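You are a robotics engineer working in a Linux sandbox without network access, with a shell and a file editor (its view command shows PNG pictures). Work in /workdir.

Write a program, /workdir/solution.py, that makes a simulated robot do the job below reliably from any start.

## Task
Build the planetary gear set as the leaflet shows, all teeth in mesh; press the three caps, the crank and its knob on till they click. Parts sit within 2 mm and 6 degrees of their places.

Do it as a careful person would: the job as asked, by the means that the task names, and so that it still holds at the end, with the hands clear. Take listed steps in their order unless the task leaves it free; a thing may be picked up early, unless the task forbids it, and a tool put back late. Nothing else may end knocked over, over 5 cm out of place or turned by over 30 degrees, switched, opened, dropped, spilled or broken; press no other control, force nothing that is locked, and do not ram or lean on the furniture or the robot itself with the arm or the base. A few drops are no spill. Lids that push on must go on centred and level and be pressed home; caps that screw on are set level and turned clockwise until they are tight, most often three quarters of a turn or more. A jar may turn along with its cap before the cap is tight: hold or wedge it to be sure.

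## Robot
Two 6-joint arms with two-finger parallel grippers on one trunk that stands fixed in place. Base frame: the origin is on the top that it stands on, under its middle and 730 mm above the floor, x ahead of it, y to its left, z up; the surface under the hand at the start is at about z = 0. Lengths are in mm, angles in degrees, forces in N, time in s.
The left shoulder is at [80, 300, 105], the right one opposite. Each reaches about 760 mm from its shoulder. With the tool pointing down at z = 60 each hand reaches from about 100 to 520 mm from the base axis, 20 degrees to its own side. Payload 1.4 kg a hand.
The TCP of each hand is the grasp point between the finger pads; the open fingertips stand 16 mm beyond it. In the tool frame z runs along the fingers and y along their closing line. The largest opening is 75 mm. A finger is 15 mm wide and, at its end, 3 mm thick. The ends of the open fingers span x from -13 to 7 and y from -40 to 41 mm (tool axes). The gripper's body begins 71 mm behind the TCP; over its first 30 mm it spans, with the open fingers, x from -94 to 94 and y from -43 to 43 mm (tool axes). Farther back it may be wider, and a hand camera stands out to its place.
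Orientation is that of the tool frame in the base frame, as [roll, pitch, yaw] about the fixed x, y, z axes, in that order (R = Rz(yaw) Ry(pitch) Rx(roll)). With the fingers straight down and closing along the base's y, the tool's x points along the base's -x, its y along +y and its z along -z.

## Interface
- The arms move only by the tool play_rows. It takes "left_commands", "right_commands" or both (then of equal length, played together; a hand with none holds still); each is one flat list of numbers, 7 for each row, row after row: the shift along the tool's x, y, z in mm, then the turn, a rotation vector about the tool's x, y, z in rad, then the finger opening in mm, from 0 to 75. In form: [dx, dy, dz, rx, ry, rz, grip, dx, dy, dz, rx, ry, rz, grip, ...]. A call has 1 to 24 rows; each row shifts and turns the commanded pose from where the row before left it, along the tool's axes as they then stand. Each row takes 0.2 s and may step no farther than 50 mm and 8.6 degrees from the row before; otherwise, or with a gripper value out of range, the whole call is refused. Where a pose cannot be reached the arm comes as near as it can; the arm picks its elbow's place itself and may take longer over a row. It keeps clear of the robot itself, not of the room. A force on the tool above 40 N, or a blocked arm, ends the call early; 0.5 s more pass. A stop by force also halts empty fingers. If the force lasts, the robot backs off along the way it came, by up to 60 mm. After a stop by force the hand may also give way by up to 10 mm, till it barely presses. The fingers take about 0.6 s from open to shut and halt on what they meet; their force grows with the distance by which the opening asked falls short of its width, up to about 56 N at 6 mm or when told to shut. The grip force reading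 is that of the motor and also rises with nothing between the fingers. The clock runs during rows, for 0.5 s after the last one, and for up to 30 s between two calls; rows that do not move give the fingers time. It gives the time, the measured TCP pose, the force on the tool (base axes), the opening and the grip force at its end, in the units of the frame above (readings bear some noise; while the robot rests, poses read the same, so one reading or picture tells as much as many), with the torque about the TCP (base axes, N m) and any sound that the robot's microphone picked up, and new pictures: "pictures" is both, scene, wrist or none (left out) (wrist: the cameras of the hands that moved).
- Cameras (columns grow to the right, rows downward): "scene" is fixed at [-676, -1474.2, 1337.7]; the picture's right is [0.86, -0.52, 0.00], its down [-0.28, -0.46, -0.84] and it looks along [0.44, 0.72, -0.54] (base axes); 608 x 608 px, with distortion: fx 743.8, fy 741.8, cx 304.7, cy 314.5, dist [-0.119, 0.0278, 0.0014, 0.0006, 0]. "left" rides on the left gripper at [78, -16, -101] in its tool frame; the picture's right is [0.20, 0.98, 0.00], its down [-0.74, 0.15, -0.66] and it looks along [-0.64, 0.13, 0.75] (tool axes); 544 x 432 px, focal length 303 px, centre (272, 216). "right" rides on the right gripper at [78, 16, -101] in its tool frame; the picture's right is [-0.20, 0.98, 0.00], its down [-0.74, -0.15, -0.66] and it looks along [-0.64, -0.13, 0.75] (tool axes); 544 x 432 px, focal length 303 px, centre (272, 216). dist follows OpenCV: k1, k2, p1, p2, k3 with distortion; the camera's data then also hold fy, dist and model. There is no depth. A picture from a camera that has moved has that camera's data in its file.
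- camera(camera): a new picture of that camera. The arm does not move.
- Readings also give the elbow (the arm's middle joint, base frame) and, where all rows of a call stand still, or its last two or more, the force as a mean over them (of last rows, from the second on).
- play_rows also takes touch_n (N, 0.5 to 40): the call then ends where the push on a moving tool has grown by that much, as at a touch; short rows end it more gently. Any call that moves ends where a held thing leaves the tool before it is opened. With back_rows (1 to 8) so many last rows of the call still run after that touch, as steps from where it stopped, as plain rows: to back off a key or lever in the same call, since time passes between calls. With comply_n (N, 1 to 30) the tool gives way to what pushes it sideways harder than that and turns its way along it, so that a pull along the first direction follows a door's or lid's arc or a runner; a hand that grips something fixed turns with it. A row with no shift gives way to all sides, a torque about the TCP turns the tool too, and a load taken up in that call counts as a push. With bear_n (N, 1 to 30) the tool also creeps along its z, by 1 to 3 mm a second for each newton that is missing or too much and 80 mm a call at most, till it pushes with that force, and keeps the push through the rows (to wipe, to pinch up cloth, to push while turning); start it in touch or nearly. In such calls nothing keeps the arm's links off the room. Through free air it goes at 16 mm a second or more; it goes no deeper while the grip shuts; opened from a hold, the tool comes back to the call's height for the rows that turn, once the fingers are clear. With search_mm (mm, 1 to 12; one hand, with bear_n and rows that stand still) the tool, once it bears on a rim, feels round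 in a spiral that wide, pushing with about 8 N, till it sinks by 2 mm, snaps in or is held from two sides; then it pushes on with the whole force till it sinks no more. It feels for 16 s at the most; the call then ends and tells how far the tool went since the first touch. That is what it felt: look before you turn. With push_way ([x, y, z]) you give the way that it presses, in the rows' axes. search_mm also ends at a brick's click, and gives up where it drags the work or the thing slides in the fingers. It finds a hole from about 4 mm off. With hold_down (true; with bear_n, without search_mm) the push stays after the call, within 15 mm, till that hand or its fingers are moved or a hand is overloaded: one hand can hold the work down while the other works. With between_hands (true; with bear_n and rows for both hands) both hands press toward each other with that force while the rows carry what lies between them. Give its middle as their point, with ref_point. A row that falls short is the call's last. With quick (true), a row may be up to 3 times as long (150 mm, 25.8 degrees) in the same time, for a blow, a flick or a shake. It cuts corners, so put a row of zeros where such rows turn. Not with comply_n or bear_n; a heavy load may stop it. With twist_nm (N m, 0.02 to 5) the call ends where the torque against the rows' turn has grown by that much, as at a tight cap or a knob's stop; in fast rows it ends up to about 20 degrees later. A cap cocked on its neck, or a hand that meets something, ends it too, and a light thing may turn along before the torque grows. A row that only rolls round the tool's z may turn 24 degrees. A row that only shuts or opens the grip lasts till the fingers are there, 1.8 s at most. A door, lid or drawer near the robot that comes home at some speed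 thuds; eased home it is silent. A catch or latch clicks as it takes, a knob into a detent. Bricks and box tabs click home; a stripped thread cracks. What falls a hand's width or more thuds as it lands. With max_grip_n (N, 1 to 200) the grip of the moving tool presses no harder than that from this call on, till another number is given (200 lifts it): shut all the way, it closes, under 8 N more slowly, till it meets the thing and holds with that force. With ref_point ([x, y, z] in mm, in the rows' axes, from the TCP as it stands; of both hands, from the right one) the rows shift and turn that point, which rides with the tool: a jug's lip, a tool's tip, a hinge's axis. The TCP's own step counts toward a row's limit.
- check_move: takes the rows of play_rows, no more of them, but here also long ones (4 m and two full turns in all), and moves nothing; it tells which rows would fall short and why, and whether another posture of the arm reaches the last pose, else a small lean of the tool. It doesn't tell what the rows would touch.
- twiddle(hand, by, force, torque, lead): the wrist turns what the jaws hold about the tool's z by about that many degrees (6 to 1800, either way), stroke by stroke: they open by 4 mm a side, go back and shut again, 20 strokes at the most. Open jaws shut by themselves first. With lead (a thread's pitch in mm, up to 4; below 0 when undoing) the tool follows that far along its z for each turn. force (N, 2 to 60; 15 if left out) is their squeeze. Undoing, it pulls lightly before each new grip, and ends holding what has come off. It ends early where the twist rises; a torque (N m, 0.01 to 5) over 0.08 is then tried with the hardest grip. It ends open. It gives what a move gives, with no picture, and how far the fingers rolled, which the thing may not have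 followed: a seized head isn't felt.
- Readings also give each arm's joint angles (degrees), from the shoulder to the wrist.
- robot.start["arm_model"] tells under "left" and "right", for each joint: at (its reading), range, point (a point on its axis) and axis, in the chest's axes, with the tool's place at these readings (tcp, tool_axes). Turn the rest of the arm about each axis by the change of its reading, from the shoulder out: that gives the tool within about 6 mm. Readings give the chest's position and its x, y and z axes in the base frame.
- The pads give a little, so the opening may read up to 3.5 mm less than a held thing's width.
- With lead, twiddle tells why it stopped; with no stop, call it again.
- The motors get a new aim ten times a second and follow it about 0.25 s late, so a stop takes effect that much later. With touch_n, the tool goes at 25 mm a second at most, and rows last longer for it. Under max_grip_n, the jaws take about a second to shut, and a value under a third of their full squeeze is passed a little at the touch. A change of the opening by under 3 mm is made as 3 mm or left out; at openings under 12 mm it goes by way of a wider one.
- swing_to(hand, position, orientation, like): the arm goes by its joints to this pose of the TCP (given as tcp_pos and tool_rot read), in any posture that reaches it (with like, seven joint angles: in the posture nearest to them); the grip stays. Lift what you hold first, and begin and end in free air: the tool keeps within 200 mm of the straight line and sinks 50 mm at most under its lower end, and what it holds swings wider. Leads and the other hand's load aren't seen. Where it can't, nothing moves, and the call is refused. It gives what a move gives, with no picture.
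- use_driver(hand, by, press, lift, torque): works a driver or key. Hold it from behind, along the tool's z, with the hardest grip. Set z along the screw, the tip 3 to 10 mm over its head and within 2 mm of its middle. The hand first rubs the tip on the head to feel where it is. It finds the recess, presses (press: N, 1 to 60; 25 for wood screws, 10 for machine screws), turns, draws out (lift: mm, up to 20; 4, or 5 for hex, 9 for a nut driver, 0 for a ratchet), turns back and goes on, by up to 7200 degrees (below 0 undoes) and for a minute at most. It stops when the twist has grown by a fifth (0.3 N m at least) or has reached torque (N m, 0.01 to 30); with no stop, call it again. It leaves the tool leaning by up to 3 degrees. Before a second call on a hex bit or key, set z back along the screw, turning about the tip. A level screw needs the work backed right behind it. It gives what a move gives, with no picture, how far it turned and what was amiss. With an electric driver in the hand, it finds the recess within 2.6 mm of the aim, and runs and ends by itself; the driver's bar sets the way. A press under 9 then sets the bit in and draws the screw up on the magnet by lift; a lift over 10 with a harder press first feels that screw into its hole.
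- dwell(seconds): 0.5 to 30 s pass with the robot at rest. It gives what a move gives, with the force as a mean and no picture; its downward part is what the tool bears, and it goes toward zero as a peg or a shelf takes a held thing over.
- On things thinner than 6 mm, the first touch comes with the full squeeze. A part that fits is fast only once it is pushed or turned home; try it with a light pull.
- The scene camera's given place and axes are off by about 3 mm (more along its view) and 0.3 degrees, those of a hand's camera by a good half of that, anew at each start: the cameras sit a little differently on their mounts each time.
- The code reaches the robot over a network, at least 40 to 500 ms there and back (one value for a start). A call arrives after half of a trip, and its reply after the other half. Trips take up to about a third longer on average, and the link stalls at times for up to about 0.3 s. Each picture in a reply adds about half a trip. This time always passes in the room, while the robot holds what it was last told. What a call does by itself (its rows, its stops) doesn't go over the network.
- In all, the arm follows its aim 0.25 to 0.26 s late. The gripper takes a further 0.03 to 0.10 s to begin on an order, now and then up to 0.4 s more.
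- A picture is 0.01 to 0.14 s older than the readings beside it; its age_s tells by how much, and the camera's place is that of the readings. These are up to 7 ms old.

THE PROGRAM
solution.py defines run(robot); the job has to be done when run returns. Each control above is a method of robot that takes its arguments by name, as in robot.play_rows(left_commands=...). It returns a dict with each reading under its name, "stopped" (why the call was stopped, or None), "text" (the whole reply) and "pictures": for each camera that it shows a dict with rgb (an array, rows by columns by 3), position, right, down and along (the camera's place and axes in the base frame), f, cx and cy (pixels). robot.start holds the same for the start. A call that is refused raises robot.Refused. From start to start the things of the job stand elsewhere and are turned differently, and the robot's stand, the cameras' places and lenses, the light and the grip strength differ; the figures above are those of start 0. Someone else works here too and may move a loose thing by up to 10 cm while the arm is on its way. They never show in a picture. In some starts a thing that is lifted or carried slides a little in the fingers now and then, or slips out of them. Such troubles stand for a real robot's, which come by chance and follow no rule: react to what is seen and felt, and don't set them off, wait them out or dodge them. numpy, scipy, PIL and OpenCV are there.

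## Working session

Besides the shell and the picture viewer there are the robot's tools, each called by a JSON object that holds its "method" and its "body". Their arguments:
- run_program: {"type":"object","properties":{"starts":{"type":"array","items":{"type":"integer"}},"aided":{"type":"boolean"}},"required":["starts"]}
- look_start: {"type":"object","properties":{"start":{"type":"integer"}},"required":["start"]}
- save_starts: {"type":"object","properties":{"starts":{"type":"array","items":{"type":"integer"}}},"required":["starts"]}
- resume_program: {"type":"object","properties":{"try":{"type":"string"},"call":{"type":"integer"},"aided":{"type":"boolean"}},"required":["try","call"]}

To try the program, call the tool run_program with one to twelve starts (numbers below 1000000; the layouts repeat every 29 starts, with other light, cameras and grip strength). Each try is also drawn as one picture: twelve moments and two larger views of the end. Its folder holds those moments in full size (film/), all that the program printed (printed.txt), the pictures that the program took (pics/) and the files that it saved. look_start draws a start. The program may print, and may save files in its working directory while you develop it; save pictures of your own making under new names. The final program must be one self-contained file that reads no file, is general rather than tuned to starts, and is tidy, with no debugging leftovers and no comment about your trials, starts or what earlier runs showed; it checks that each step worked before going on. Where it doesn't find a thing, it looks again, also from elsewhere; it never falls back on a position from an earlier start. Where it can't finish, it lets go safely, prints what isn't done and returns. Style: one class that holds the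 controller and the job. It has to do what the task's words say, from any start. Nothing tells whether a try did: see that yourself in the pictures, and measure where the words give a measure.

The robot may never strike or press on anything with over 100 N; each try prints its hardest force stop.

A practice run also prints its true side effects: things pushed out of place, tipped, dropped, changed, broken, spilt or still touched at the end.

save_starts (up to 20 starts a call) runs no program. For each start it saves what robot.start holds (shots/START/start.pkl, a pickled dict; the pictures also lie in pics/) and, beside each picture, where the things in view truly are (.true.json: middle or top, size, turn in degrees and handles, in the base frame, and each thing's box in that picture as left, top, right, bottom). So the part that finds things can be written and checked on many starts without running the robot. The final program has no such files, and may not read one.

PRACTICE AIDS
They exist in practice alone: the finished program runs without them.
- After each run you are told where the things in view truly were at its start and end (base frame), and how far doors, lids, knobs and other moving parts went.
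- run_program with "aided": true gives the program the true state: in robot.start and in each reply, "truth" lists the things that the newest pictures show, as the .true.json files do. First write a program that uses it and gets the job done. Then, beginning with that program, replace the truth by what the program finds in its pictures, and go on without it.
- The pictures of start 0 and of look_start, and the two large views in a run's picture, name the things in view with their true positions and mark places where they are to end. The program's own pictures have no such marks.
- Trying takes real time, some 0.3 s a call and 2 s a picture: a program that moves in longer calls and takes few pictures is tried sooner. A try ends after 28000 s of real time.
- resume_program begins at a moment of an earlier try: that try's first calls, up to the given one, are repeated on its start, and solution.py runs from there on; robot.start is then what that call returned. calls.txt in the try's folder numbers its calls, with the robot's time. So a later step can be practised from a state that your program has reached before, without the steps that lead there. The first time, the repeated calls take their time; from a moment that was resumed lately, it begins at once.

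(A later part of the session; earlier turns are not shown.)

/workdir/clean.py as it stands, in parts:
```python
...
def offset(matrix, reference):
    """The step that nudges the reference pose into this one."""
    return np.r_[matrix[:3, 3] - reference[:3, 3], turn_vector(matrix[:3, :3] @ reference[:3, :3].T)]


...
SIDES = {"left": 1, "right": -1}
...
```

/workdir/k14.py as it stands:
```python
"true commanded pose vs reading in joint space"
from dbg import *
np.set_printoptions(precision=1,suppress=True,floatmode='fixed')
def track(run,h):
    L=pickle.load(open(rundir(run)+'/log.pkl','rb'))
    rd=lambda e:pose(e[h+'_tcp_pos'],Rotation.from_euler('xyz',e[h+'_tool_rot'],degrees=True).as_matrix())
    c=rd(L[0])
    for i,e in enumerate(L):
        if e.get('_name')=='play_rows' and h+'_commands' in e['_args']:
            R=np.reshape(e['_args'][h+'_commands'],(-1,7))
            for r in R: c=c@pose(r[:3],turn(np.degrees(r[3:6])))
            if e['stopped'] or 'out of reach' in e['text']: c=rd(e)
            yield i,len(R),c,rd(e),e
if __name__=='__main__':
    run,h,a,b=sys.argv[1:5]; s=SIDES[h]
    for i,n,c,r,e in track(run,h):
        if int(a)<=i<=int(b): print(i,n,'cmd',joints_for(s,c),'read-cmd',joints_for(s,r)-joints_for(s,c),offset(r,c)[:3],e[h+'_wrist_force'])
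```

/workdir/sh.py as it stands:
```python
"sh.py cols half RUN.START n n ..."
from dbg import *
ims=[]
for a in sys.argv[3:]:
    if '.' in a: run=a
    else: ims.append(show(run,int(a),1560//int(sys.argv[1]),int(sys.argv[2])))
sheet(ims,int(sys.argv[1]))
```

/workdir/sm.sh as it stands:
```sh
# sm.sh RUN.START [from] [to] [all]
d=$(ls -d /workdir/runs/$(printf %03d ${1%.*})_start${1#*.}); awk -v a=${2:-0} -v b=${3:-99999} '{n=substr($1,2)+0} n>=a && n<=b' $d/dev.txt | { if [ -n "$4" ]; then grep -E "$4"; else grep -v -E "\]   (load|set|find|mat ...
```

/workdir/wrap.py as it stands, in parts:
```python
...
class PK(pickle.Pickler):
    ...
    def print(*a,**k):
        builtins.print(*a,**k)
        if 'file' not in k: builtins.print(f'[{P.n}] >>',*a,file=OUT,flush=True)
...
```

{"method": "run_program", "body": {"starts": [62,64,66,67,68,69,70]}}

```text
start 62: the program ran to its end; ended at 988 s after 648 calls; force stops 0; side effects: none; picture: runs/032_start62/film.png
truly, at the start (base frame, mm): gear base middle [398.0, 31.0, 18.0], turned -86.0 degrees; ring gear middle [426.0, 194.0, 6.0], turned -173.0 degrees; planet gear middle [187.0, 105.0, 6.0], turned 34.0 degrees; planet gear middle [110.0, -22.0, 6.0], turned 169.0 degrees; planet gear middle [548.0, -210.0, 6.0], turned 17.0 degrees; planet carrier middle [541.0, 325.0, 4.0], turned -23.0 degrees; pin cap middle [514.0, -69.0, 6.0], turned -117.0 degrees; pin cap middle [280.0, 37.0, 6.0], turned 134.0 degrees; pin cap middle [218.0, -22.0, 6.0], turned 146.0 degrees; crank arm middle [299.0, -135.0, 9.0], turned 124.0 degrees; crank knob middle [454.0, -63.0, 7.0], turned -57.0 degrees; vise head middle [390.0, -305.0, 23.0], turned -98.0 degrees; square stem middle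 [485.0, -330.0, 60.0], turned -90.0 degrees; brass sleeve middle [400.0, -375.0, 18.0], turned -82.0 degrees; rotary crank middle [317.0, -319.0, 12.0], turned -80.0 degrees; knurled nut middle [320.0, -400.0, 7.0], turned 90.0 degrees
truly, at the end (base frame, mm): gear base middle [396.0, 32.0, 18.0], turned -85.0 degrees; ring gear middle [396.0, 32.0, 15.0], turned -114.0 degrees; planet gear middle [384.0, 5.0, 15.0], turned -127.0 degrees; planet gear middle [426.0, 35.0, 15.0], turned -38.0 degrees; planet gear middle [379.0, 57.0, 15.0], turned 82.0 degrees; sun gear middle [397.0, 32.0, 30.0], turned -25.0 degrees; planet carrier middle [403.0, 32.0, 25.0], turned -86.0 degrees; pin cap middle [426.0, 34.0, 36.0], turned 33.0 degrees; pin cap middle [384.0, 5.0, 36.0], turned -155.0 degrees; pin cap middle [379.0, 57.0, 36.0], turned 65.0 degrees; crank arm middle [380.0, 40.0, 52.0], turned 155.0 degrees; crank knob middle [362.0, 48.0, 63.0], turned 109.0 degrees; knurled nut middle [320.0, -400.0, 7.0], turned 90.0 degrees; jaw shaft middle [305.0, -530.0, 24.0], turned 90.0 degrees; rotary crank middle [317.0, -319.0, 12.0], turned -80.0 degrees; brass sleeve middle [400.0, -375.0, 18.0], turned -82.0 degrees
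The gear set is built.

start 64: the program ran to its end; ended at 814 s after 551 calls; force stops 0; side effects: none; picture: runs/032_start64/film.png
truly, at the start (base frame, mm): gear base middle [371.0, -63.0, 18.0], turned -113.0 degrees; ring gear middle [402.0, 214.0, 6.0], turned -128.0 degrees; planet gear middle [120.0, -80.0, 6.0], turned 90.0 degrees; planet gear middle [236.0, 4.0, 6.0], turned -141.0 degrees; planet gear middle [175.0, -166.0, 6.0], turned -62.0 degrees; sun gear middle [419.0, -212.0, 21.0], turned 151.0 degrees; planet carrier middle [153.0, 47.0, 4.0], turned 93.0 degrees; pin cap middle [271.0, 142.0, 6.0], turned 180.0 degrees; pin cap middle [352.0, -227.0, 6.0], turned -158.0 degrees; pin cap middle [397.0, 73.0, 6.0], turned -18.0 degrees; crank arm middle [387.0, -320.0, 9.0], turned -106.0 degrees; crank knob middle [251.0, -57.0, 7.0], turned 134.0 degrees; square stem middle [435.0, -380.0, 60.0], turned -90.0 degrees; vise head middle [340.0, -355.0, 23.0], turned -98.0 degrees; brass sleeve middle [350.0, -425.0, 18.0], turned -82.0 degrees; rotary crank middle [267.0, -369.0, 12.0], turned -80.0 degrees
truly, at the end (base frame, mm): gear base middle [373.0, -65.0, 18.0], turned -115.0 degrees; ring gear middle [373.0, -66.0, 15.0], turned -13.0 degrees; planet gear middle [348.0, -83.0, 15.0], turned 55.0 degrees; planet gear middle [400.0, -78.0, 15.0], turned 143.0 degrees; planet gear middle [370.0, -35.0, 15.0], turned -98.0 degrees; sun gear middle [373.0, -65.0, 30.0], turned -115.0 degrees; planet carrier middle [372.0, -58.0, 25.0], turned 5.0 degrees; pin cap middle [370.0, -35.0, 36.0], turned 146.0 degrees; crank arm middle [365.0, -81.0, 52.0], turned -115.0 degrees; knurled nut middle [270.0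, -450.0, 7.0], turned 90.0 degrees; rotary crank middle [267.0, -369.0, 12.0], turned -80.0 degrees; brass sleeve middle [350.0, -425.0, 18.0], turned -82.0 degrees; vise head middle [340.0, -355.0, 23.0], turned -98.0 degrees; jaw shaft middle [255.0, -580.0, 24.0], turned 90.0 degrees; square stem middle [435.0, -380.0, 60.0], turned -90.0 degrees; vise pedestal middle [370.0, -570.0, 16.0], turned -90.0 degrees
The gear set is built.

start 66: the program ran to its end; ended at 887 s after 669 calls; force stops 0; side effects: none; picture: runs/032_start66/film.png
truly, at the start (base frame, mm): gear base middle [359.0, 4.0, 18.0], turned -55.0 degrees; ring gear middle [414.0, 217.0, 6.0], turned -78.0 degrees; planet gear middle [220.0, -86.0, 6.0], turned 85.0 degrees; planet gear middle [199.0, -152.0, 6.0], turned 70.0 degrees; planet gear middle [201.0, -246.0, 6.0], turned 156.0 degrees; sun gear middle [318.0, -273.0, 21.0], turned 174.0 degrees; planet carrier middle [200.0, 71.0, 4.0], turned 21.0 degrees; pin cap middle [373.0, 126.0, 6.0], turned -177.0 degrees; pin cap middle [475.0, -57.0, 6.0], turned -177.0 degrees; crank arm middle [321.0, -176.0, 9.0], turned 36.0 degrees; crank knob middle [236.0, -33.0, 7.0], turned -125.0 degrees; square stem middle [435.0, -380.0, 60.0], turned -90.0 degrees; vise head middle [340.0, -355.0, 23.0], turned -98.0 degrees; brass sleeve middle [350.0, -425.0, 18.0], turned -82.0 degrees; rotary crank middle [267.0, -369.0, 12.0], turned -80.0 degrees; knurled nut middle [270.0, -450.0, 7.0], turned 90.0 degrees
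truly, at the end (base frame, mm): gear base middle [361.0, 1.0, 18.0], turned -57.0 degrees; ring gear middle [361.0, 1.0, 15.0], turned -45.0 degrees; planet gear middle [334.0, 15.0, 15.0], turned -160.0 degrees; planet gear middle [386.0, 18.0, 15.0], turned -158.0 degrees; planet gear middle [363.0, -29.0, 15.0], turned 139.0 degrees; sun gear middle [361.0, 1.0, 30.0], turned -26.0 degrees; planet carrier middle [355.0, 5.0, 25.0], turned 62.0 degrees; pin cap middle [386.0, 18.0, 36.0], turned -126.0 degrees; pin cap middle [334.0, 15.0, 36.0], turned 123.0 degrees; pin cap middle [363.0, -29.0, 36.0], turned 6.0 degrees; crank arm middle [369.0, 17.0, 52.0], turned 64.0 degrees; crank knob middle [378.0, 35.0, 63.0], turned 108.0 degrees; knurled nut middle [270.0, -450.0, 7.0], turned 90.0 degrees; rotary crank middle [267.0, -369.0, 12.0], turned -80.0 degrees; brass sleeve middle [350.0, -425.0, 18.0], turned -82.0 degrees; vise head middle [340.0, -355.0, 23.0], turned -98.0 degrees
The gear set is built.

start 67: the program ran to its end; ended at 798 s after 599 calls; force stops 0; side effects: none; picture: runs/032_start67/film.png
truly, at the start (base frame, mm): gear base middle [375.0, -14.0, 18.0], turned -89.0 degrees; ring gear middle [351.0, 212.0, 6.0], turned -169.0 degrees; planet gear middle [144.0, 3.0, 6.0], turned 125.0 degrees; planet gear middle [266.0, -37.0, 6.0], turned 85.0 degrees; planet gear middle [450.0, -194.0, 6.0], turned 168.0 degrees; sun gear middle [177.0, -163.0, 21.0], turned 131.0 degrees; planet carrier middle [127.0, 146.0, 4.0], turned -95.0 degrees; pin cap middle [142.0, -72.0, 6.0], turned 87.0 degrees; pin cap middle [439.0, 80.0, 6.0], turned 98.0 degrees; pin cap middle [374.0, -228.0, 6.0], turned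 -165.0 degrees; crank arm middle [263.0, -130.0, 9.0], turned 27.0 degrees; crank knob middle [252.0, 100.0, 7.0], turned 142.0 degrees; square stem middle [435.0, -380.0, 60.0], turned -90.0 degrees; vise head middle [340.0, -355.0, 23.0], turned -98.0 degrees; brass sleeve middle [350.0, -425.0, 18.0], turned -82.0 degrees; rotary crank middle [267.0, -369.0, 12.0], turned -80.0 degrees
truly, at the end (base frame, mm): gear base middle [376.0, -15.0, 18.0], turned -89.0 degrees; ring gear middle [376.0, -15.0, 15.0], turned -37.0 degrees; planet gear middle [362.0, -41.0, 15.0], turned 78.0 degrees; planet gear middle [360.0, 11.0, 15.0], turned 141.0 degrees; planet gear middle [406.0, -14.0, 15.0], turned -132.0 degrees; sun gear middle [376.0, -15.0, 30.0], turned -30.0 degrees; planet carrier middle [372.0, -21.0, 25.0], turned 150.0 degrees; pin cap middle [406.0, -14.0, 36.0], turned 158.0 degrees; pin cap middle [361.0, 11.0, 36.0], turned -108.0 degrees; pin cap middle [361.0, -41.0, 36.0], turned -33.0 degrees; crank arm middle [361.0, -6.0, 52.0], turned 150.0 degrees; crank knob middle [343.0, 4.0, 63.0], turned -166.0 degrees; knurled nut middle [270.0, -450.0, 7.0], turned 90.0 degrees; rotary crank middle [267.0, -369.0, 12.0], turned -80.0 degrees; brass sleeve middle [350.0, -425.0, 18.0], turned -82.0 degrees; vise head middle [340.0, -355.0, 23.0], turned -98.0 degrees
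The gear set is built.

start 68: the program ran to its end; ended at 911 s after 625 calls; force stops 0; side effects: none; picture: runs/032_start68/film.png
truly, at the start (base frame, mm): gear base middle [360.0, -10.0, 18.0], turned -90.0 degrees; ring gear middle [388.0, 148.0, 6.0], turned 30.0 degrees; planet gear middle [383.0, -157.0, 6.0], turned -53.0 degrees; planet gear middle [298.0, -212.0, 6.0], turned 169.0 degrees; planet gear middle [341.0, -283.0, 6.0], turned -6.0 degrees; sun gear middle [162.0, 11.0, 21.0], turned -9.0 degrees; planet carrier middle [139.0, 174.0, 4.0], turned -79.0 degrees; pin cap middle [252.0, -151.0, 6.0], turned 15.0 degrees; pin cap middle [456.0, -104.0, 6.0], turned 4.0 degrees; pin cap middle [232.0, -87.0, 6.0], turned 134.0 degrees; crank arm middle [223.0, -213.0, 9.0], turned -79.0 degrees; crank knob middle [418.0, -264.0, 7.0], turned 146.0 degrees; square stem middle [435.0, -380.0, 60.0], turned -90.0 degrees; vise head middle [340.0, -355.0, 23.0], turned -98.0 degrees; brass sleeve middle [350.0, -425.0, 18.0], turned -82.0 degrees; rotary crank middle [267.0, -369.0, 12.0], turned -80.0 degrees
truly, at the end (base frame, mm): gear base middle [358.0, -12.0, 18.0], turned -89.0 degrees; ring gear middle [358.0, -12.0, 15.0], turned 103.0 degrees; planet gear middle [388.0, -11.0, 15.0], turned -99.0 degrees; planet gear middle [343.0, 14.0, 15.0], turned -129.0 degrees; planet gear middle [344.0, -38.0, 15.0], turned 109.0 degrees; sun gear middle [358.0, -12.0, 30.0], turned 179.0 degrees; planet carrier middle [355.0, -18.0, 25.0], turned 150.0 degrees; pin cap middle [343.0, 14.0, 36.0], turned -112.0 degrees; pin cap middle [344.0, -38.0, 36.0], turned -60.0 degrees; pin cap middle [388.0, -11.0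, 36.0], turned 160.0 degrees; crank arm middle [358.0, -30.0, 52.0], turned -90.0 degrees; crank knob middle [358.0, -50.0, 63.0], turned -19.0 degrees; knurled nut middle [270.0, -450.0, 7.0], turned 90.0 degrees; rotary crank middle [267.0, -369.0, 12.0], turned -80.0 degrees; brass sleeve middle [350.0, -425.0, 18.0], turned -82.0 degrees; vise head middle [340.0, -355.0, 23.0], turned -98.0 degrees
The gear set is built.

start 69: the program ran to its end; ended at 1075 s after 778 calls; force stops 0; side effects: none; picture: runs/032_start69/film.png
truly, at the start (base frame, mm): gear base middle [415.0, 144.0, 18.0], turned -93.0 degrees; ring gear middle [407.0, 323.0, 6.0], turned -136.0 degrees; planet gear middle [198.0, -10.0, 6.0], turned 156.0 degrees; planet gear middle [113.0, -13.0, 6.0], turned 165.0 degrees; planet gear middle [408.0, -25.0, 6.0], turned 15.0 degrees; sun gear middle [346.0, -13.0, 21.0], turned 48.0 degrees; planet carrier middle [278.0, 188.0, 4.0], turned -88.0 degrees; pin cap middle [184.0, 244.0, 6.0], turned 10.0 degrees; pin cap middle [456.0, 49.0, 6.0], turned 113.0 degrees; pin cap middle [298.0, 304.0, 6.0], turned 51.0 degrees; crank arm middle [205.0, 72.0, 9.0], turned -104.0 degrees; crank knob middle [494.0, 25.0, 7.0], turned 162.0 degrees; brass sleeve middle [400.0, -275.0, 18.0], turned -82.0 degrees; vise head middle [390.0, -205.0, 23.0], turned -98.0 degrees; knurled nut middle [320.0, -300.0, 7.0], turned 90.0 degrees; vise pedestal middle [420.0, -420.0, 16.0], turned -90.0 degrees
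truly, at the end (base frame, mm): gear base middle [417.0, 138.0, 18.0], turned -94.0 degrees; ring gear middle [417.0, 139.0, 15.0], turned -12.0 degrees; planet gear middle [401.0, 113.0, 15.0], turned -17.0 degrees; planet gear middle [403.0, 165.0, 15.0], turned 46.0 degrees; planet gear middle [447.0, 137.0, 15.0], turned 135.0 degrees; sun gear middle [417.0, 138.0, 30.0], turned -4.0 degrees; planet carrier middle [424.0, 138.0, 25.0], turned -94.0 degrees; pin cap middle [400.0, 113.0, 36.0], turned 53.0 degrees; pin cap middle [447.0, 137.0, 36.0], turned -80.0 degrees; pin cap middle [404.0, 165.0, 36.0], turned 145.0 degrees; crank arm middle [416.0, 120.0, 52.0], turned -94.0 degrees; crank knob middle [414.0, 100.0, 63.0], turned -163.0 degrees; jaw shaft middle [305.0, -430.0, 24.0], turned 90.0 degrees; knurled nut middle [320.0, -300.0, 7.0], turned 90.0 degrees; vise pedestal middle [420.0, -420.0, 16.0], turned -90.0 degrees; brass sleeve middle [400.0, -275.0, 18.0], turned -82.0 degrees
Setback: the planet gear cannot be fitted as it is held.
Setback: the set is not to be seen.
The gear set is built.

start 70: the program ran to its end; ended at 1113 s after 755 calls; force stops 0; side effects: none; picture: runs/032_start70/film.png
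truly, at the start (base frame, mm): gear base middle [433.0, 59.0, 18.0], turned -175.0 degrees; ring gear middle [455.0, 258.0, 6.0], turned -86.0 degrees; planet gear middle [364.0, -127.0, 6.0], turned 46.0 degrees; planet gear middle [299.0, -191.0, 6.0], turned -139.0 degrees; planet gear middle [284.0, -58.0, 6.0], turned -140.0 degrees; sun gear middle [591.0, -230.0, 21.0], turned -56.0 degrees; planet carrier middle [289.0, 201.0, 4.0], turned -28.0 degrees; pin cap middle [492.0, -91.0, 6.0], turned -10.0 degrees; pin cap middle [158.0, -33.0, 6.0], turned -139.0 degrees; pin cap middle [233.0, 121.0, 6.0], turned 143.0 degrees; crank arm middle [528.0, -223.0, 9.0], turned -98.0 degrees; crank knob middle [446.0, -218.0, 7.0], turned 5.0 degrees; vise head middle [390.0, -305.0, 23.0], turned -98.0 degrees; square stem middle [485.0, -330.0, 60.0], turned -90.0 degrees; brass sleeve middle [400.0, -375.0, 18.0], turned -82.0 degrees; rotary crank middle [317.0, -319.0, 12.0], turned -80.0 degrees
truly, at the end (base frame, mm): gear base middle [376.0, 141.0, 18.0], turned -169.0 degrees; ring gear middle [375.0, 141.0, 15.0], turned 83.0 degrees; planet gear middle [347.0, 151.0, 15.0], turned 89.0 degrees; planet gear middle [382.0, 112.0, 15.0], turned -32.0 degrees; planet gear middle [398.0, 161.0, 15.0], turned -149.0 degrees; sun gear middle [376.0, 141.0, 30.0], turned 70.0 degrees; planet carrier middle [369.0, 143.0, 25.0], turned 70.0 degrees; pin cap middle [381.0, 111.0, 36.0], turned 153.0 degrees; pin cap middle [347.0, 151.0, 36.0], turned -155.0 degrees; pin cap middle [398.0, 161.0, 36.0], turned 27.0 degrees; crank arm middle [382.0, 158.0, 52.0], turned 70.0 degrees; crank knob middle [389.0, 176.0, 63.0], turned 117.0 degrees; knurled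 nut middle [320.0, -400.0, 7.0], turned 90.0 degrees; jaw shaft middle [305.0, -530.0, 24.0], turned 90.0 degrees; rotary crank middle [317.0, -319.0, 12.0], turned -80.0 degrees; brass sleeve middle [400.0, -375.0, 18.0], turned -82.0 degrees
Setback: the set is not to be seen.
Setback: the crank knob cannot be fitted as it is held.
The gear set is built.
```

```bash
cd /workdir; awk 'NR%2==1{printf "%s ",$3}' mem.txt; echo; sed -n '2~10p' mem.txt; sh sm.sh 32.69 | grep -B3 -A5 "Setback"; sh sm.sh 32.70 | grep -B3 -A4 "Setback"; ls runs/032_start64/film; python -c "
import cv2;a=cv2.imread('runs/032_start64/film.png');print(a.shape)"
```

```text
229: 
[191 271]   lowered 8.1 [ 0.41 -0.26  8.06 -0.1  -0.03  0.06]
[196 276] SEAT 0.2 False
[196 276] PLAN (105.5,-11.2 h13.4) left (108,-10,19 yaw28 pitch-20) 
[228] >> Setback: the cannot be fitted as it is held.
[228 328] PLAN (240.0,-60.5 h-166.4) left (240,-61,20 yaw-151 pitch-5) 
[254 358]   lined (-15.0,26.0,8.0 h-74.5) (397,168,57 yaw-62 pitch-5) [ 0.09  0.27 30.    0.12 -0.12  0.  ]
[260 365]   lowered 6.8 [-0.74  0.18  6.79  0.06  0.18 -0.07]
[266 370] SEAT -0.5 False
[266 370] PLAN sun (337.7,-15.6 h47.1) left (336,-18,32 yaw47 pitch-0) 
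--
[685 911]   press 28 F None peak [ 1.   0.4 -2.8] after [ 0.4 -2.7 -2.6 -0.9 -1.  -0.5] SNAP
[689 922] OVERSEE right (348,126,49 yaw15 pitch26)
[692 926] OVERSEE right (351,124,63 yaw15 pitch29)
[694] >> Setback: the set is not to be seen.
[750 1020] SURVEY 2 sightings 278
[751 1031] OVERSEE left (420,149,98 yaw60 pitch-10)
[753 1032] SEAT crank knob 1.2 True
[755 1035] TURN 29.6
[770 1060]   train 29.0 -> error 0.5
[544 752] SEAT crank -0.3 True
[544 752] PLAN crank knob (456.3,-215.4,7.5 h-172.7 t90.0) right (437,-218,17 yaw7 pitch25) 
[573 812] OVERSEE right (362,60,44 yaw2 pitch26)
[575] >> Setback: the set is not to be seen.
[632 912] SURVEY 2 sightings 257
[643] >> Setback: the crank knob cannot be fitted as it is held.
[643 952] PLAN crank knob (290.5,1.0,7.5 h-172.5 t90.0) left (270,-2,16 yaw7 pitch30) 
[690 1024]   lined (37.5,-0.2,51.0 h-135.4) (401,175,83 yaw85 pitch-59) [-0.37  0.12 10.66 -0.12  0.19  0.03]
[694 1028]   lowered 1.3 [ 0.22 -0.17  1.26 -0.08 -0.22  0.12]
[698 1035]   press 20 F [0.8, -0.03, 18.86] peak [ 1.7  2.1 -8.2] after [ 1.3  0.6 -0.6 -0.3 -0.5  0.9] 
00_0s.png
01_27s.png
02_64s.png
03_85s.png
04_160s.png
05_202s.png
06_280s.png
07_345s.png
08_474s.png
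09_589s.png
10_765s.png
11_814s.png
(1000, 1280, 3)
```

View /workdir/runs/032_start64/film.png

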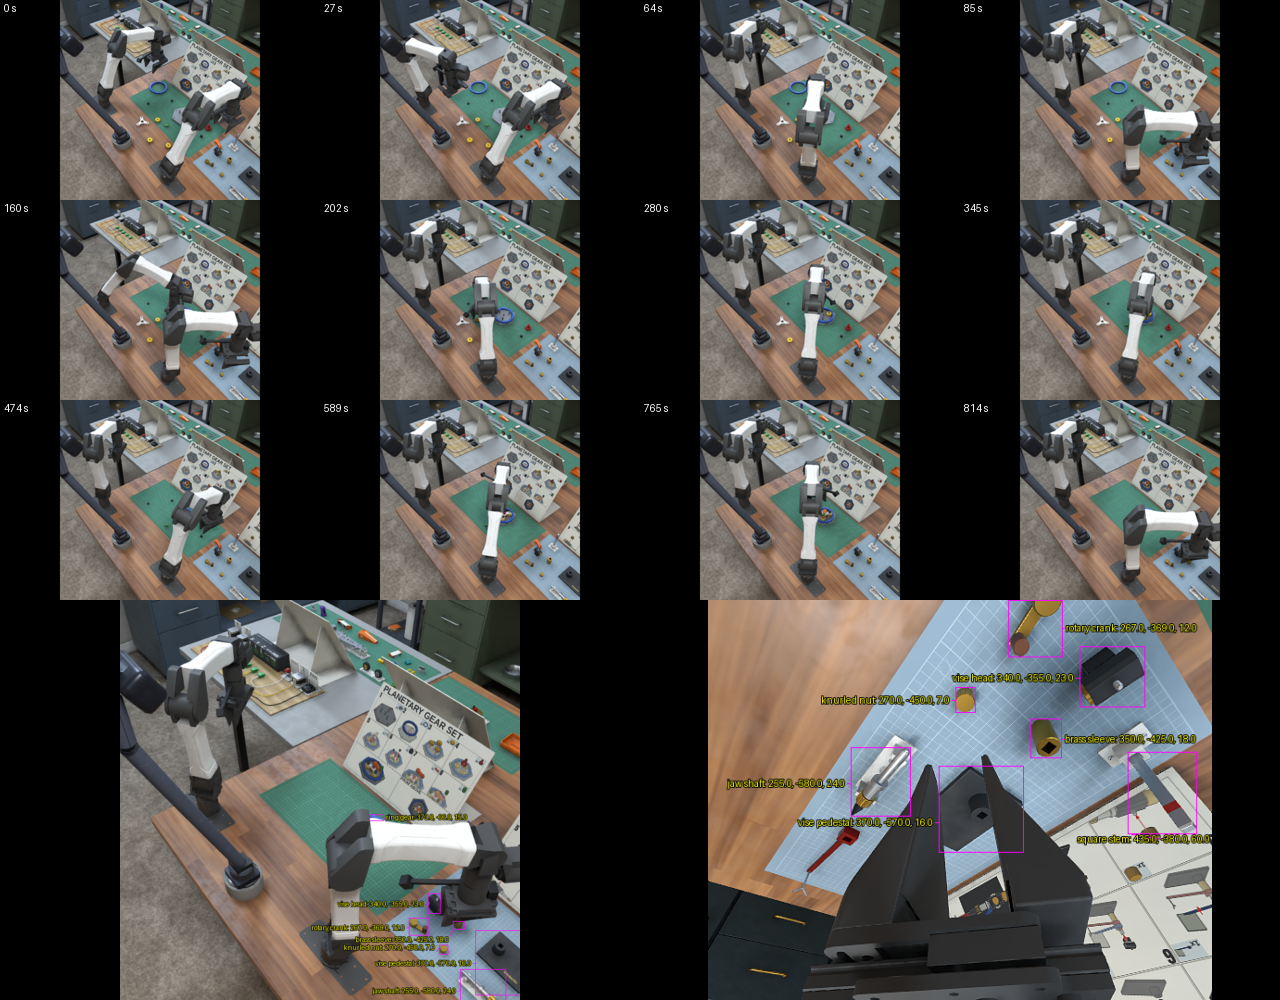

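```bash
cd /workdir && grep -c "heard: snap" runs/032_start64/dev.txt; sh sm.sh 32.69 660 760 "set|train|SEAT|OVER|press|lowered" | cut -c1-170; python sh.py 3 150 32.64 551 >/dev/null; cp v/a.png v/b.png; python sh.py 3 170 32.69 688 691 694;  python - <<'E'
import cv2,numpy as np
a=cv2.imread('v/a.png');b=cv2.imread('v/b.png'); h=a.shape[0]; b=b[:,:b.shape[0]]
cv2.imwrite('v/a.png',cv2.resize(np.hstack([cv2.resize(b,(h,h)),a]),None,fx=.8,fy=.8,interpolation=cv2.INTER_AREA))
E
```

```text
5
[663 884]   lowered 8.6 [ 0.65  0.57  8.62  0.47 -0.2  -0.12]
[672 893]   lowered 8.4 [ 0.26 -0.57  8.39  0.24 -0.36 -0.16]
[680 901]   lowered 0.8 [-0.74  0.31  0.79  0.21  0.04  0.04]
[684 907]   press 20 F [0.11, -0.46, 19.61] peak [ -3.4   0.7 -11.3] after [-2.7 -0.8 -0.6  0.6 -1.8 -0.1] 
[685 911]   press 28 F None peak [ 1.   0.4 -2.8] after [ 0.4 -2.7 -2.6 -0.9 -1.  -0.5] SNAP
[689 922] OVERSEE right (348,126,49 yaw15 pitch26)
[691 923]   set (409.5,139.9,0.2 h-4.0) None [139.2, 164.0, -135.9, -74.7, -29.8, 121.1, -116.4] 
[692 926] OVERSEE right (351,124,63 yaw15 pitch29)
[694 927]   set (409.5,139.9,0.2 h-4.0) None [139.2, 164.0, -135.9, -74.7, -29.8, 121.1, -116.4] 
[694] >> Setback: the set is not to be seen.
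[751 1031] OVERSEE left (420,149,98 yaw60 pitch-10)
[753 1032]   set (410.1,134.6,-0.2 h-4.8 t0.1) 0.99/159 0.85/513 0.90/93 1.00/79 0.87/68 1.00/14 0.96/48 0.93/67 0.88/63 0.00/0 0.96/77 0.91/84 [139.6, 164.5, -136.6, -75
[753 1032] SEAT crank knob 1.2 True
[755 1035]   set (410.1,134.5,-0.2 h-4.8 t0.1) 0.98/158 0.85/510 0.86/89 1.00/80 0.85/64 1.00/14 0.94/44 0.96/69 0.88/63 0.00/0 0.94/75 0.88/81 [139.5, 164.6, -136.7, -75
[759 1047]   set (410.3,134.3,0.2 h-4.9 t0.2) 0.97/69 0.91/334 0.91/68 0.92/67 0.86/74 0.95/21 0.97/70 0.96/69 0.88/63 0.00/0 0.87/72 0.99/91 [139.3, 163.8, -137.0, -76.2
```

View /workdir/v/a.png

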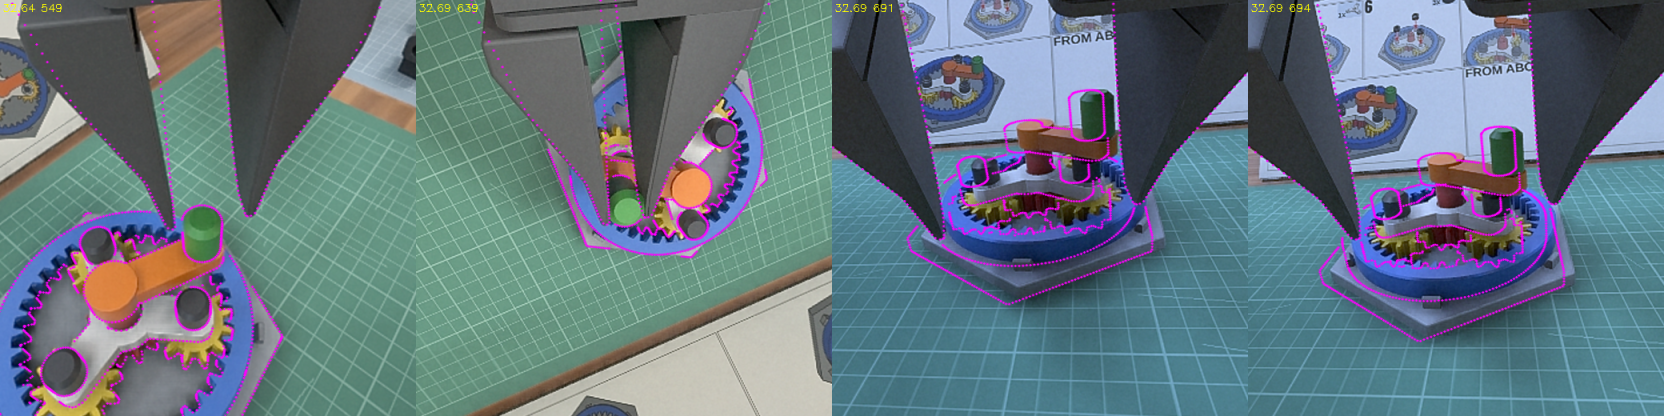

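```bash
cd /workdir && python k14.py 32.69 right 686 695; python k14.py 32.70 right 568 576; python - <<'E'
import pickle
for r,ii in (('032_start69',(689,692)),('032_start70',(572,573))):
    L=pickle.load(open(f'runs/{r}/log.pkl','rb'))
    for i in ii: e=L[i]; print(i,e['right_joint angles'],e['right_moment'],e['right_tcp_pos'],e['left_tcp_pos'])
E
```

```text
686 1 cmd [  72.5   53.1   68.3   48.4  152.1 -102.3] read-cmd [ 0.0  0.1 -0.4  0.4 -1.6  0.1] [-0.9  1.6 -3.5] [-0.1, 0.5, 2.5]
687 4 cmd [  72.4   50.8   64.7   54.3  151.3 -102.3] read-cmd [-0.2  0.2  1.5 -1.9 -4.2 -1.1] [ -1.3   2.2 -19.6] [0.4, -0.9, -1.3]
688 24 cmd [ 62.6  45.4  52.2  58.9 117.5   8.9] read-cmd [-1.0  1.7  0.4 -0.4 -4.5 -0.8] [ -2.5   1.5 -20.5] [0.4, 1.0, -0.2]
689 11 cmd [ 60.4  43.5  58.5  51.5 110.7  34.4] read-cmd [-1.0  2.3 -1.2  0.7 -4.5 -0.1] [ -2.7   2.2 -17.0] [-0.3, 0.7, 1.2]
692 3 cmd [ 61.4  41.5  59.5  50.9 114.8  34.5] read-cmd [-1.4  1.9 -0.3  0.0 -5.0 -0.2] [ -0.8   1.5 -17.8] [3.3, 7.6, 1.5]
695 24 cmd [ 19.1  12.5  79.1  70.9 100.5  20.6] read-cmd [-0.9  5.2 -1.3 -0.4 -2.3 -1.3] [ 10.5   3.5 -24.9] [5.2, 0.8, 2.9]
568 24 cmd [ 47.0  51.9  56.3  62.5 134.7 -61.9] read-cmd [-0.3  0.2 -0.7  0.2 -0.3  0.2] [ 2.0 -0.8  1.0] [-2.9, -5.2, -1.0]
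569 13 cmd [ 61.9  68.0  35.4  73.8 153.2 -91.1] read-cmd [-0.6 -2.0 -0.6 -0.9  2.8  0.6] [ 6.3 -3.8 29.2] [-1.0, -7.3, 4.4]
572 24 cmd [ 56.2  49.4  52.9  66.9 126.2  -1.7] read-cmd [-0.0  0.8 -0.7  0.3  0.0 -0.2] [ 0.8  0.2 -2.9] [-1.5, -1.1, -0.9]
573 19 cmd [ 53.1  38.1  71.1  55.5 110.4  50.3] read-cmd [ 0.0  0.7 -0.9  0.7  0.3 -0.1] [ 0.9  0.1 -1.0] [0.9, 0.7, 1.0]
576 24 cmd [ 6.2 17.2 85.6 68.8 99.3 23.4] read-cmd [ 0.1  0.6 -0.6  0.2  0.1 -0.0] [ 1.7  0.5 -1.0] [-0.8, -0.5, -1.4]
689 [59.4, 45.8, 0.0, 57.4, 52.2, 106.3, 34.3] [-0.1, 0.01, -0.04] [348.9, 143.4, 58.0] [250.0, 431.6, 159.3]
692 [60.0, 43.3, 0.0, 59.2, 51.0, 109.8, 34.3] [0.0, 0.07, -0.01] [352.2, 140.7, 72.6] [250.0, 431.6, 159.3]
572 [56.1, 50.2, 0.0, 52.1, 67.3, 126.3, -1.8] [-0.04, -0.02, 0.02] [404.0, 34.3, 68.3] [248.6, 431.8, 160.2]
573 [53.1, 38.7, 0.0, 70.3, 56.1, 110.6, 50.2] [-0.05, -0.02, 0.01] [364.6, 60.8, 47.7] [248.6, 432.0, 160.0]
```

```bash
cd /workdir && python - <<'E'
import pickle
for r,ii in (('032_start69',(684,685,686,687)),('032_start70',(569,))):
    L=pickle.load(open(f'runs/{r}/log.pkl','rb'))
    for i in ii:
        e=L[i]; print(i,len(e['_args']['right_commands'])//7,e['clock'],e['right_joint angles'],e['right_wrist_force'],e['right_moment'],e['right_tcp_pos'],e['stopped'],[l for l in e['text'].split('\n') if not l.startswith(('left','right','chest','clock'))])
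E
python k14.py 32.69 right 679 686
cat > q4.py <<'E'
from k14 import *
for d in sorted(glob.glob('runs/029_start*')+glob.glob('runs/03*_start*')):
    if not os.path.exists(d+'/log.pkl'): continue
    run=d[5:8].lstrip('0')+'.'+d.split('start')[1]
    for h,s in SIDES.items():
        prev=np.zeros(6); out=[]
        for i,n,c,r,e in track(run,h):
            lag=offset(r,c); jump=np.linalg.norm((lag-prev)[:3])
            if n>3 and jump>12 and np.linalg.norm(lag[:3])>12 and (h+'_mean force' not in e): out.append(f"{i}:{jump:.0f}/M{np.linalg.norm(e[h+'_moment']):.2f}/Fz{e[h+'_wrist_force'][2]:.0f}")
            prev=lag
        if out: print(run,h,' '.join(out))
E
python q4.py
```

```text
684 1 906.9 [72.5, 52.4, 0.0, 68.3, 48.0, 150.9, -102.9] [2.5, 7.6, 0.4] [0.0, 0.1, -0.01] [370.0, 130.0, 79.5] None []
685 14 910.9 [72.5, 53.1, 0.0, 68.3, 48.3, 152.2, -102.3] [0.1, 1.8, 3.5] [0.02, -0.08, -0.09] [370.4, 127.3, 76.9] stopped in row 14 (right hand): the arm was blocked; the commanded pose is now the measured one ['heard: snap', 'stops so far: 1', 'stopped in row 14 (right hand): the arm was blocked; the commanded pose is now the measured one']
686 1 911.9 [72.4, 53.1, 0.0, 68.1, 48.5, 150.5, -102.3] [-0.1, 0.5, 2.5] [-0.03, -0.08, 0.01] [369.5, 128.9, 73.4] None ['stops so far: 1']
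687 4 913.4 [72.2, 50.9, 0.0, 66.3, 52.3, 147.1, -103.4] [0.4, -0.9, -1.3] [0.04, -0.03, -0.01] [368.8, 129.9, 88.7] None ['stops so far: 1']
569 13 799.1 [61.2, 66.0, 0.0, 34.8, 72.9, 156.0, -90.6] [-1.0, -7.3, 4.4] [0.29, 0.27, -0.01] [461.3, 78.2, 124.8] None []
679 2 cmd [  72.1   53.2   66.2   50.2  149.2 -103.2] read-cmd [-0.1 -0.2 -0.5  0.3  0.0 -0.1] [0.8 0.5 3.9] [1.5, -0.9, 0.6]
680 1 cmd [  72.1   53.1   66.3   50.2  149.2 -103.3] read-cmd [ 0.0 -0.2 -0.2  0.3  0.0  0.1] [0.0 0.4 3.0] [0.1, 1.1, 1.1]
681 1 cmd [  72.1   52.8   66.3   50.3  149.1 -103.3] read-cmd [-0.1  0.0 -0.1  0.1  0.1 -0.1] [ 0.8 -0.4  0.8] [0.7, -1.4, 0.4]
682 11 cmd [  72.2   60.1   70.6   54.4  128.0 -103.5] read-cmd [ 0.0 -6.7 -4.7 -2.9 18.6  0.5] [ 36.2  27.3 124.9] [0.5, 0.7, 20.5]
683 5 cmd [  72.1   54.1   67.2   51.1  144.8 -103.4] read-cmd [ 0.1 -1.1 -0.2 -1.5  4.9  0.3] [ 4.1  1.7 25.4] [1.4, 1.9, 3.7]
684 1 cmd [  72.4   52.8   67.2   49.4  149.6 -103.2] read-cmd [ 0.1 -0.3  0.9 -1.3  1.3  0.3] [-0.2 -0.6  2.9] [2.5, 7.6, 0.4]
685 14 cmd [  72.5   53.1   68.3   48.4  152.1 -102.3] read-cmd [0.0 0.0 0.0 0.0 0.0 0.0] [0.0 0.0 0.0] [0.1, 1.8, 3.5]
686 1 cmd [  72.5   53.1   68.3   48.4  152.1 -102.3] read-cmd [ 0.0  0.1 -0.4  0.4 -1.6  0.1] [-0.9  1.6 -3.5] [-0.1, 0.5, 2.5]
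29.22 left 387:55/M0.04/Fz2 486:61/M0.03/Fz2 533:51/M0.03/Fz4 536:69/M0.07/Fz5
29.22 right 581:79/M0.13/Fz4
29.23 left 421:55/M0.04/Fz2 485:61/M0.11/Fz6 539:69/M0.06/Fz5 629:59/M0.05/Fz2
29.23 right 686:89/M0.08/Fz5 689:122/M0.14/Fz6 710:79/M0.04/Fz3
29.24 right 376:57/M0.02/Fz3 464:68/M0.06/Fz2 510:63/M0.11/Fz6
29.25 left 360:52/M0.06/Fz4 401:52/M0.07/Fz3
29.25 right 448:65/M0.06/Fz4 504:54/M0.05/Fz4 507:71/M0.09/Fz7 571:81/M0.03/Fz3 574:112/M0.10/Fz4 597:77/M0.06/Fz6 614:97/M0.09/Fz8 632:75/M0.11/Fz5
29.26 left 619:71/M0.05/Fz4 622:96/M0.12/Fz4
29.27 left 417:50/M0.04/Fz3 468:56/M0.09/Fz3 590:75/M0.09/Fz4 593:104/M0.08/Fz4 615:61/M0.08/Fz4
29.28 left 525:65/M0.05/Fz3 697:76/M0.10/Fz3 700:105/M0.11/Fz5 728:57/M0.06/Fz7
30.63 left 536:61/M0.03/Fz3 633:74/M0.05/Fz2 678:72/M0.09/Fz2
30.63 right 294:13/M0.66/Fz-5 395:21/M0.02/Fz0 413:16/M0.06/Fz1 445:38/M0.07/Fz2 544:36/M0.06/Fz-1 579:61/M0.07/Fz4 585:42/M0.07/Fz-3 686:18/M0.06/Fz2 776:77/M0.11/Fz3 809:43/M0.04/Fz2
31.53 left 578:86/M0.07/Fz3 581:121/M0.04/Fz5 601:84/M0.07/Fz6
31.53 right 472:62/M0.08/Fz4
31.58 left 558:59/M0.10/Fz4 561:86/M0.07/Fz5
31.58 right 502:63/M0.19/Fz6
31.59 left 386:53/M0.05/Fz1 570:75/M0.09/Fz4 573:105/M0.14/Fz5
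31.59 right 477:55/M0.06/Fz3 529:52/M0.15/Fz5
31.60 left 436:48/M0.02/Fz4 604:77/M0.10/Fz3 607:106/M0.14/Fz5 628:72/M0.08/Fz6 646:71/M0.08/Fz8
31.60 right 473:57/M0.05/Fz4
31.61 left 743:47/M0.02/Fz4 746:62/M0.09/Fz6
31.61 right 614:62/M0.08/Fz4 653:77/M0.02/Fz3 697:89/M0.06/Fz3 817:89/M0.06/Fz3 820:123/M0.14/Fz5
31.65 left 477:54/M0.08/Fz2 779:78/M0.01/Fz3 782:110/M0.18/Fz4
32.62 left 597:78/M0.07/Fz3 600:107/M0.12/Fz4 621:56/M0.12/Fz7
32.62 right 498:76/M0.06/Fz3 545:64/M0.07/Fz0 548:87/M0.06/Fz3
32.64 right 392:48/M0.07/Fz4 433:48/M0.08/Fz1 515:67/M0.10/Fz3
32.66 left 619:87/M0.11/Fz2 622:117/M0.09/Fz4 641:65/M0.07/Fz3
32.66 right 492:56/M0.08/Fz3 534:62/M0.11/Fz5
32.67 right 414:43/M0.10/Fz5 569:82/M0.10/Fz4
32.68 right 511:59/M0.07/Fz4 590:71/M0.08/Fz5 593:99/M0.14/Fz5
32.69 left 399:49/M0.07/Fz3 450:44/M0.05/Fz4 497:48/M0.07/Fz4 534:46/M0.07/Fz5 537:60/M0.09/Fz4
32.69 right 683:108/M0.09/Fz4 687:16/M0.05/Fz-1 695:13/M0.03/Fz3 696:13/M0.03/Fz3
32.70 left 365:58/M0.05/Fz3 536:55/M0.04/Fz3 539:73/M0.08/Fz2 697:70/M0.09/Fz3 700:97/M0.05/Fz4 723:58/M0.03/Fz5
32.70 right 464:74/M0.12/Fz5 569:29/M0.40/Fz4
```

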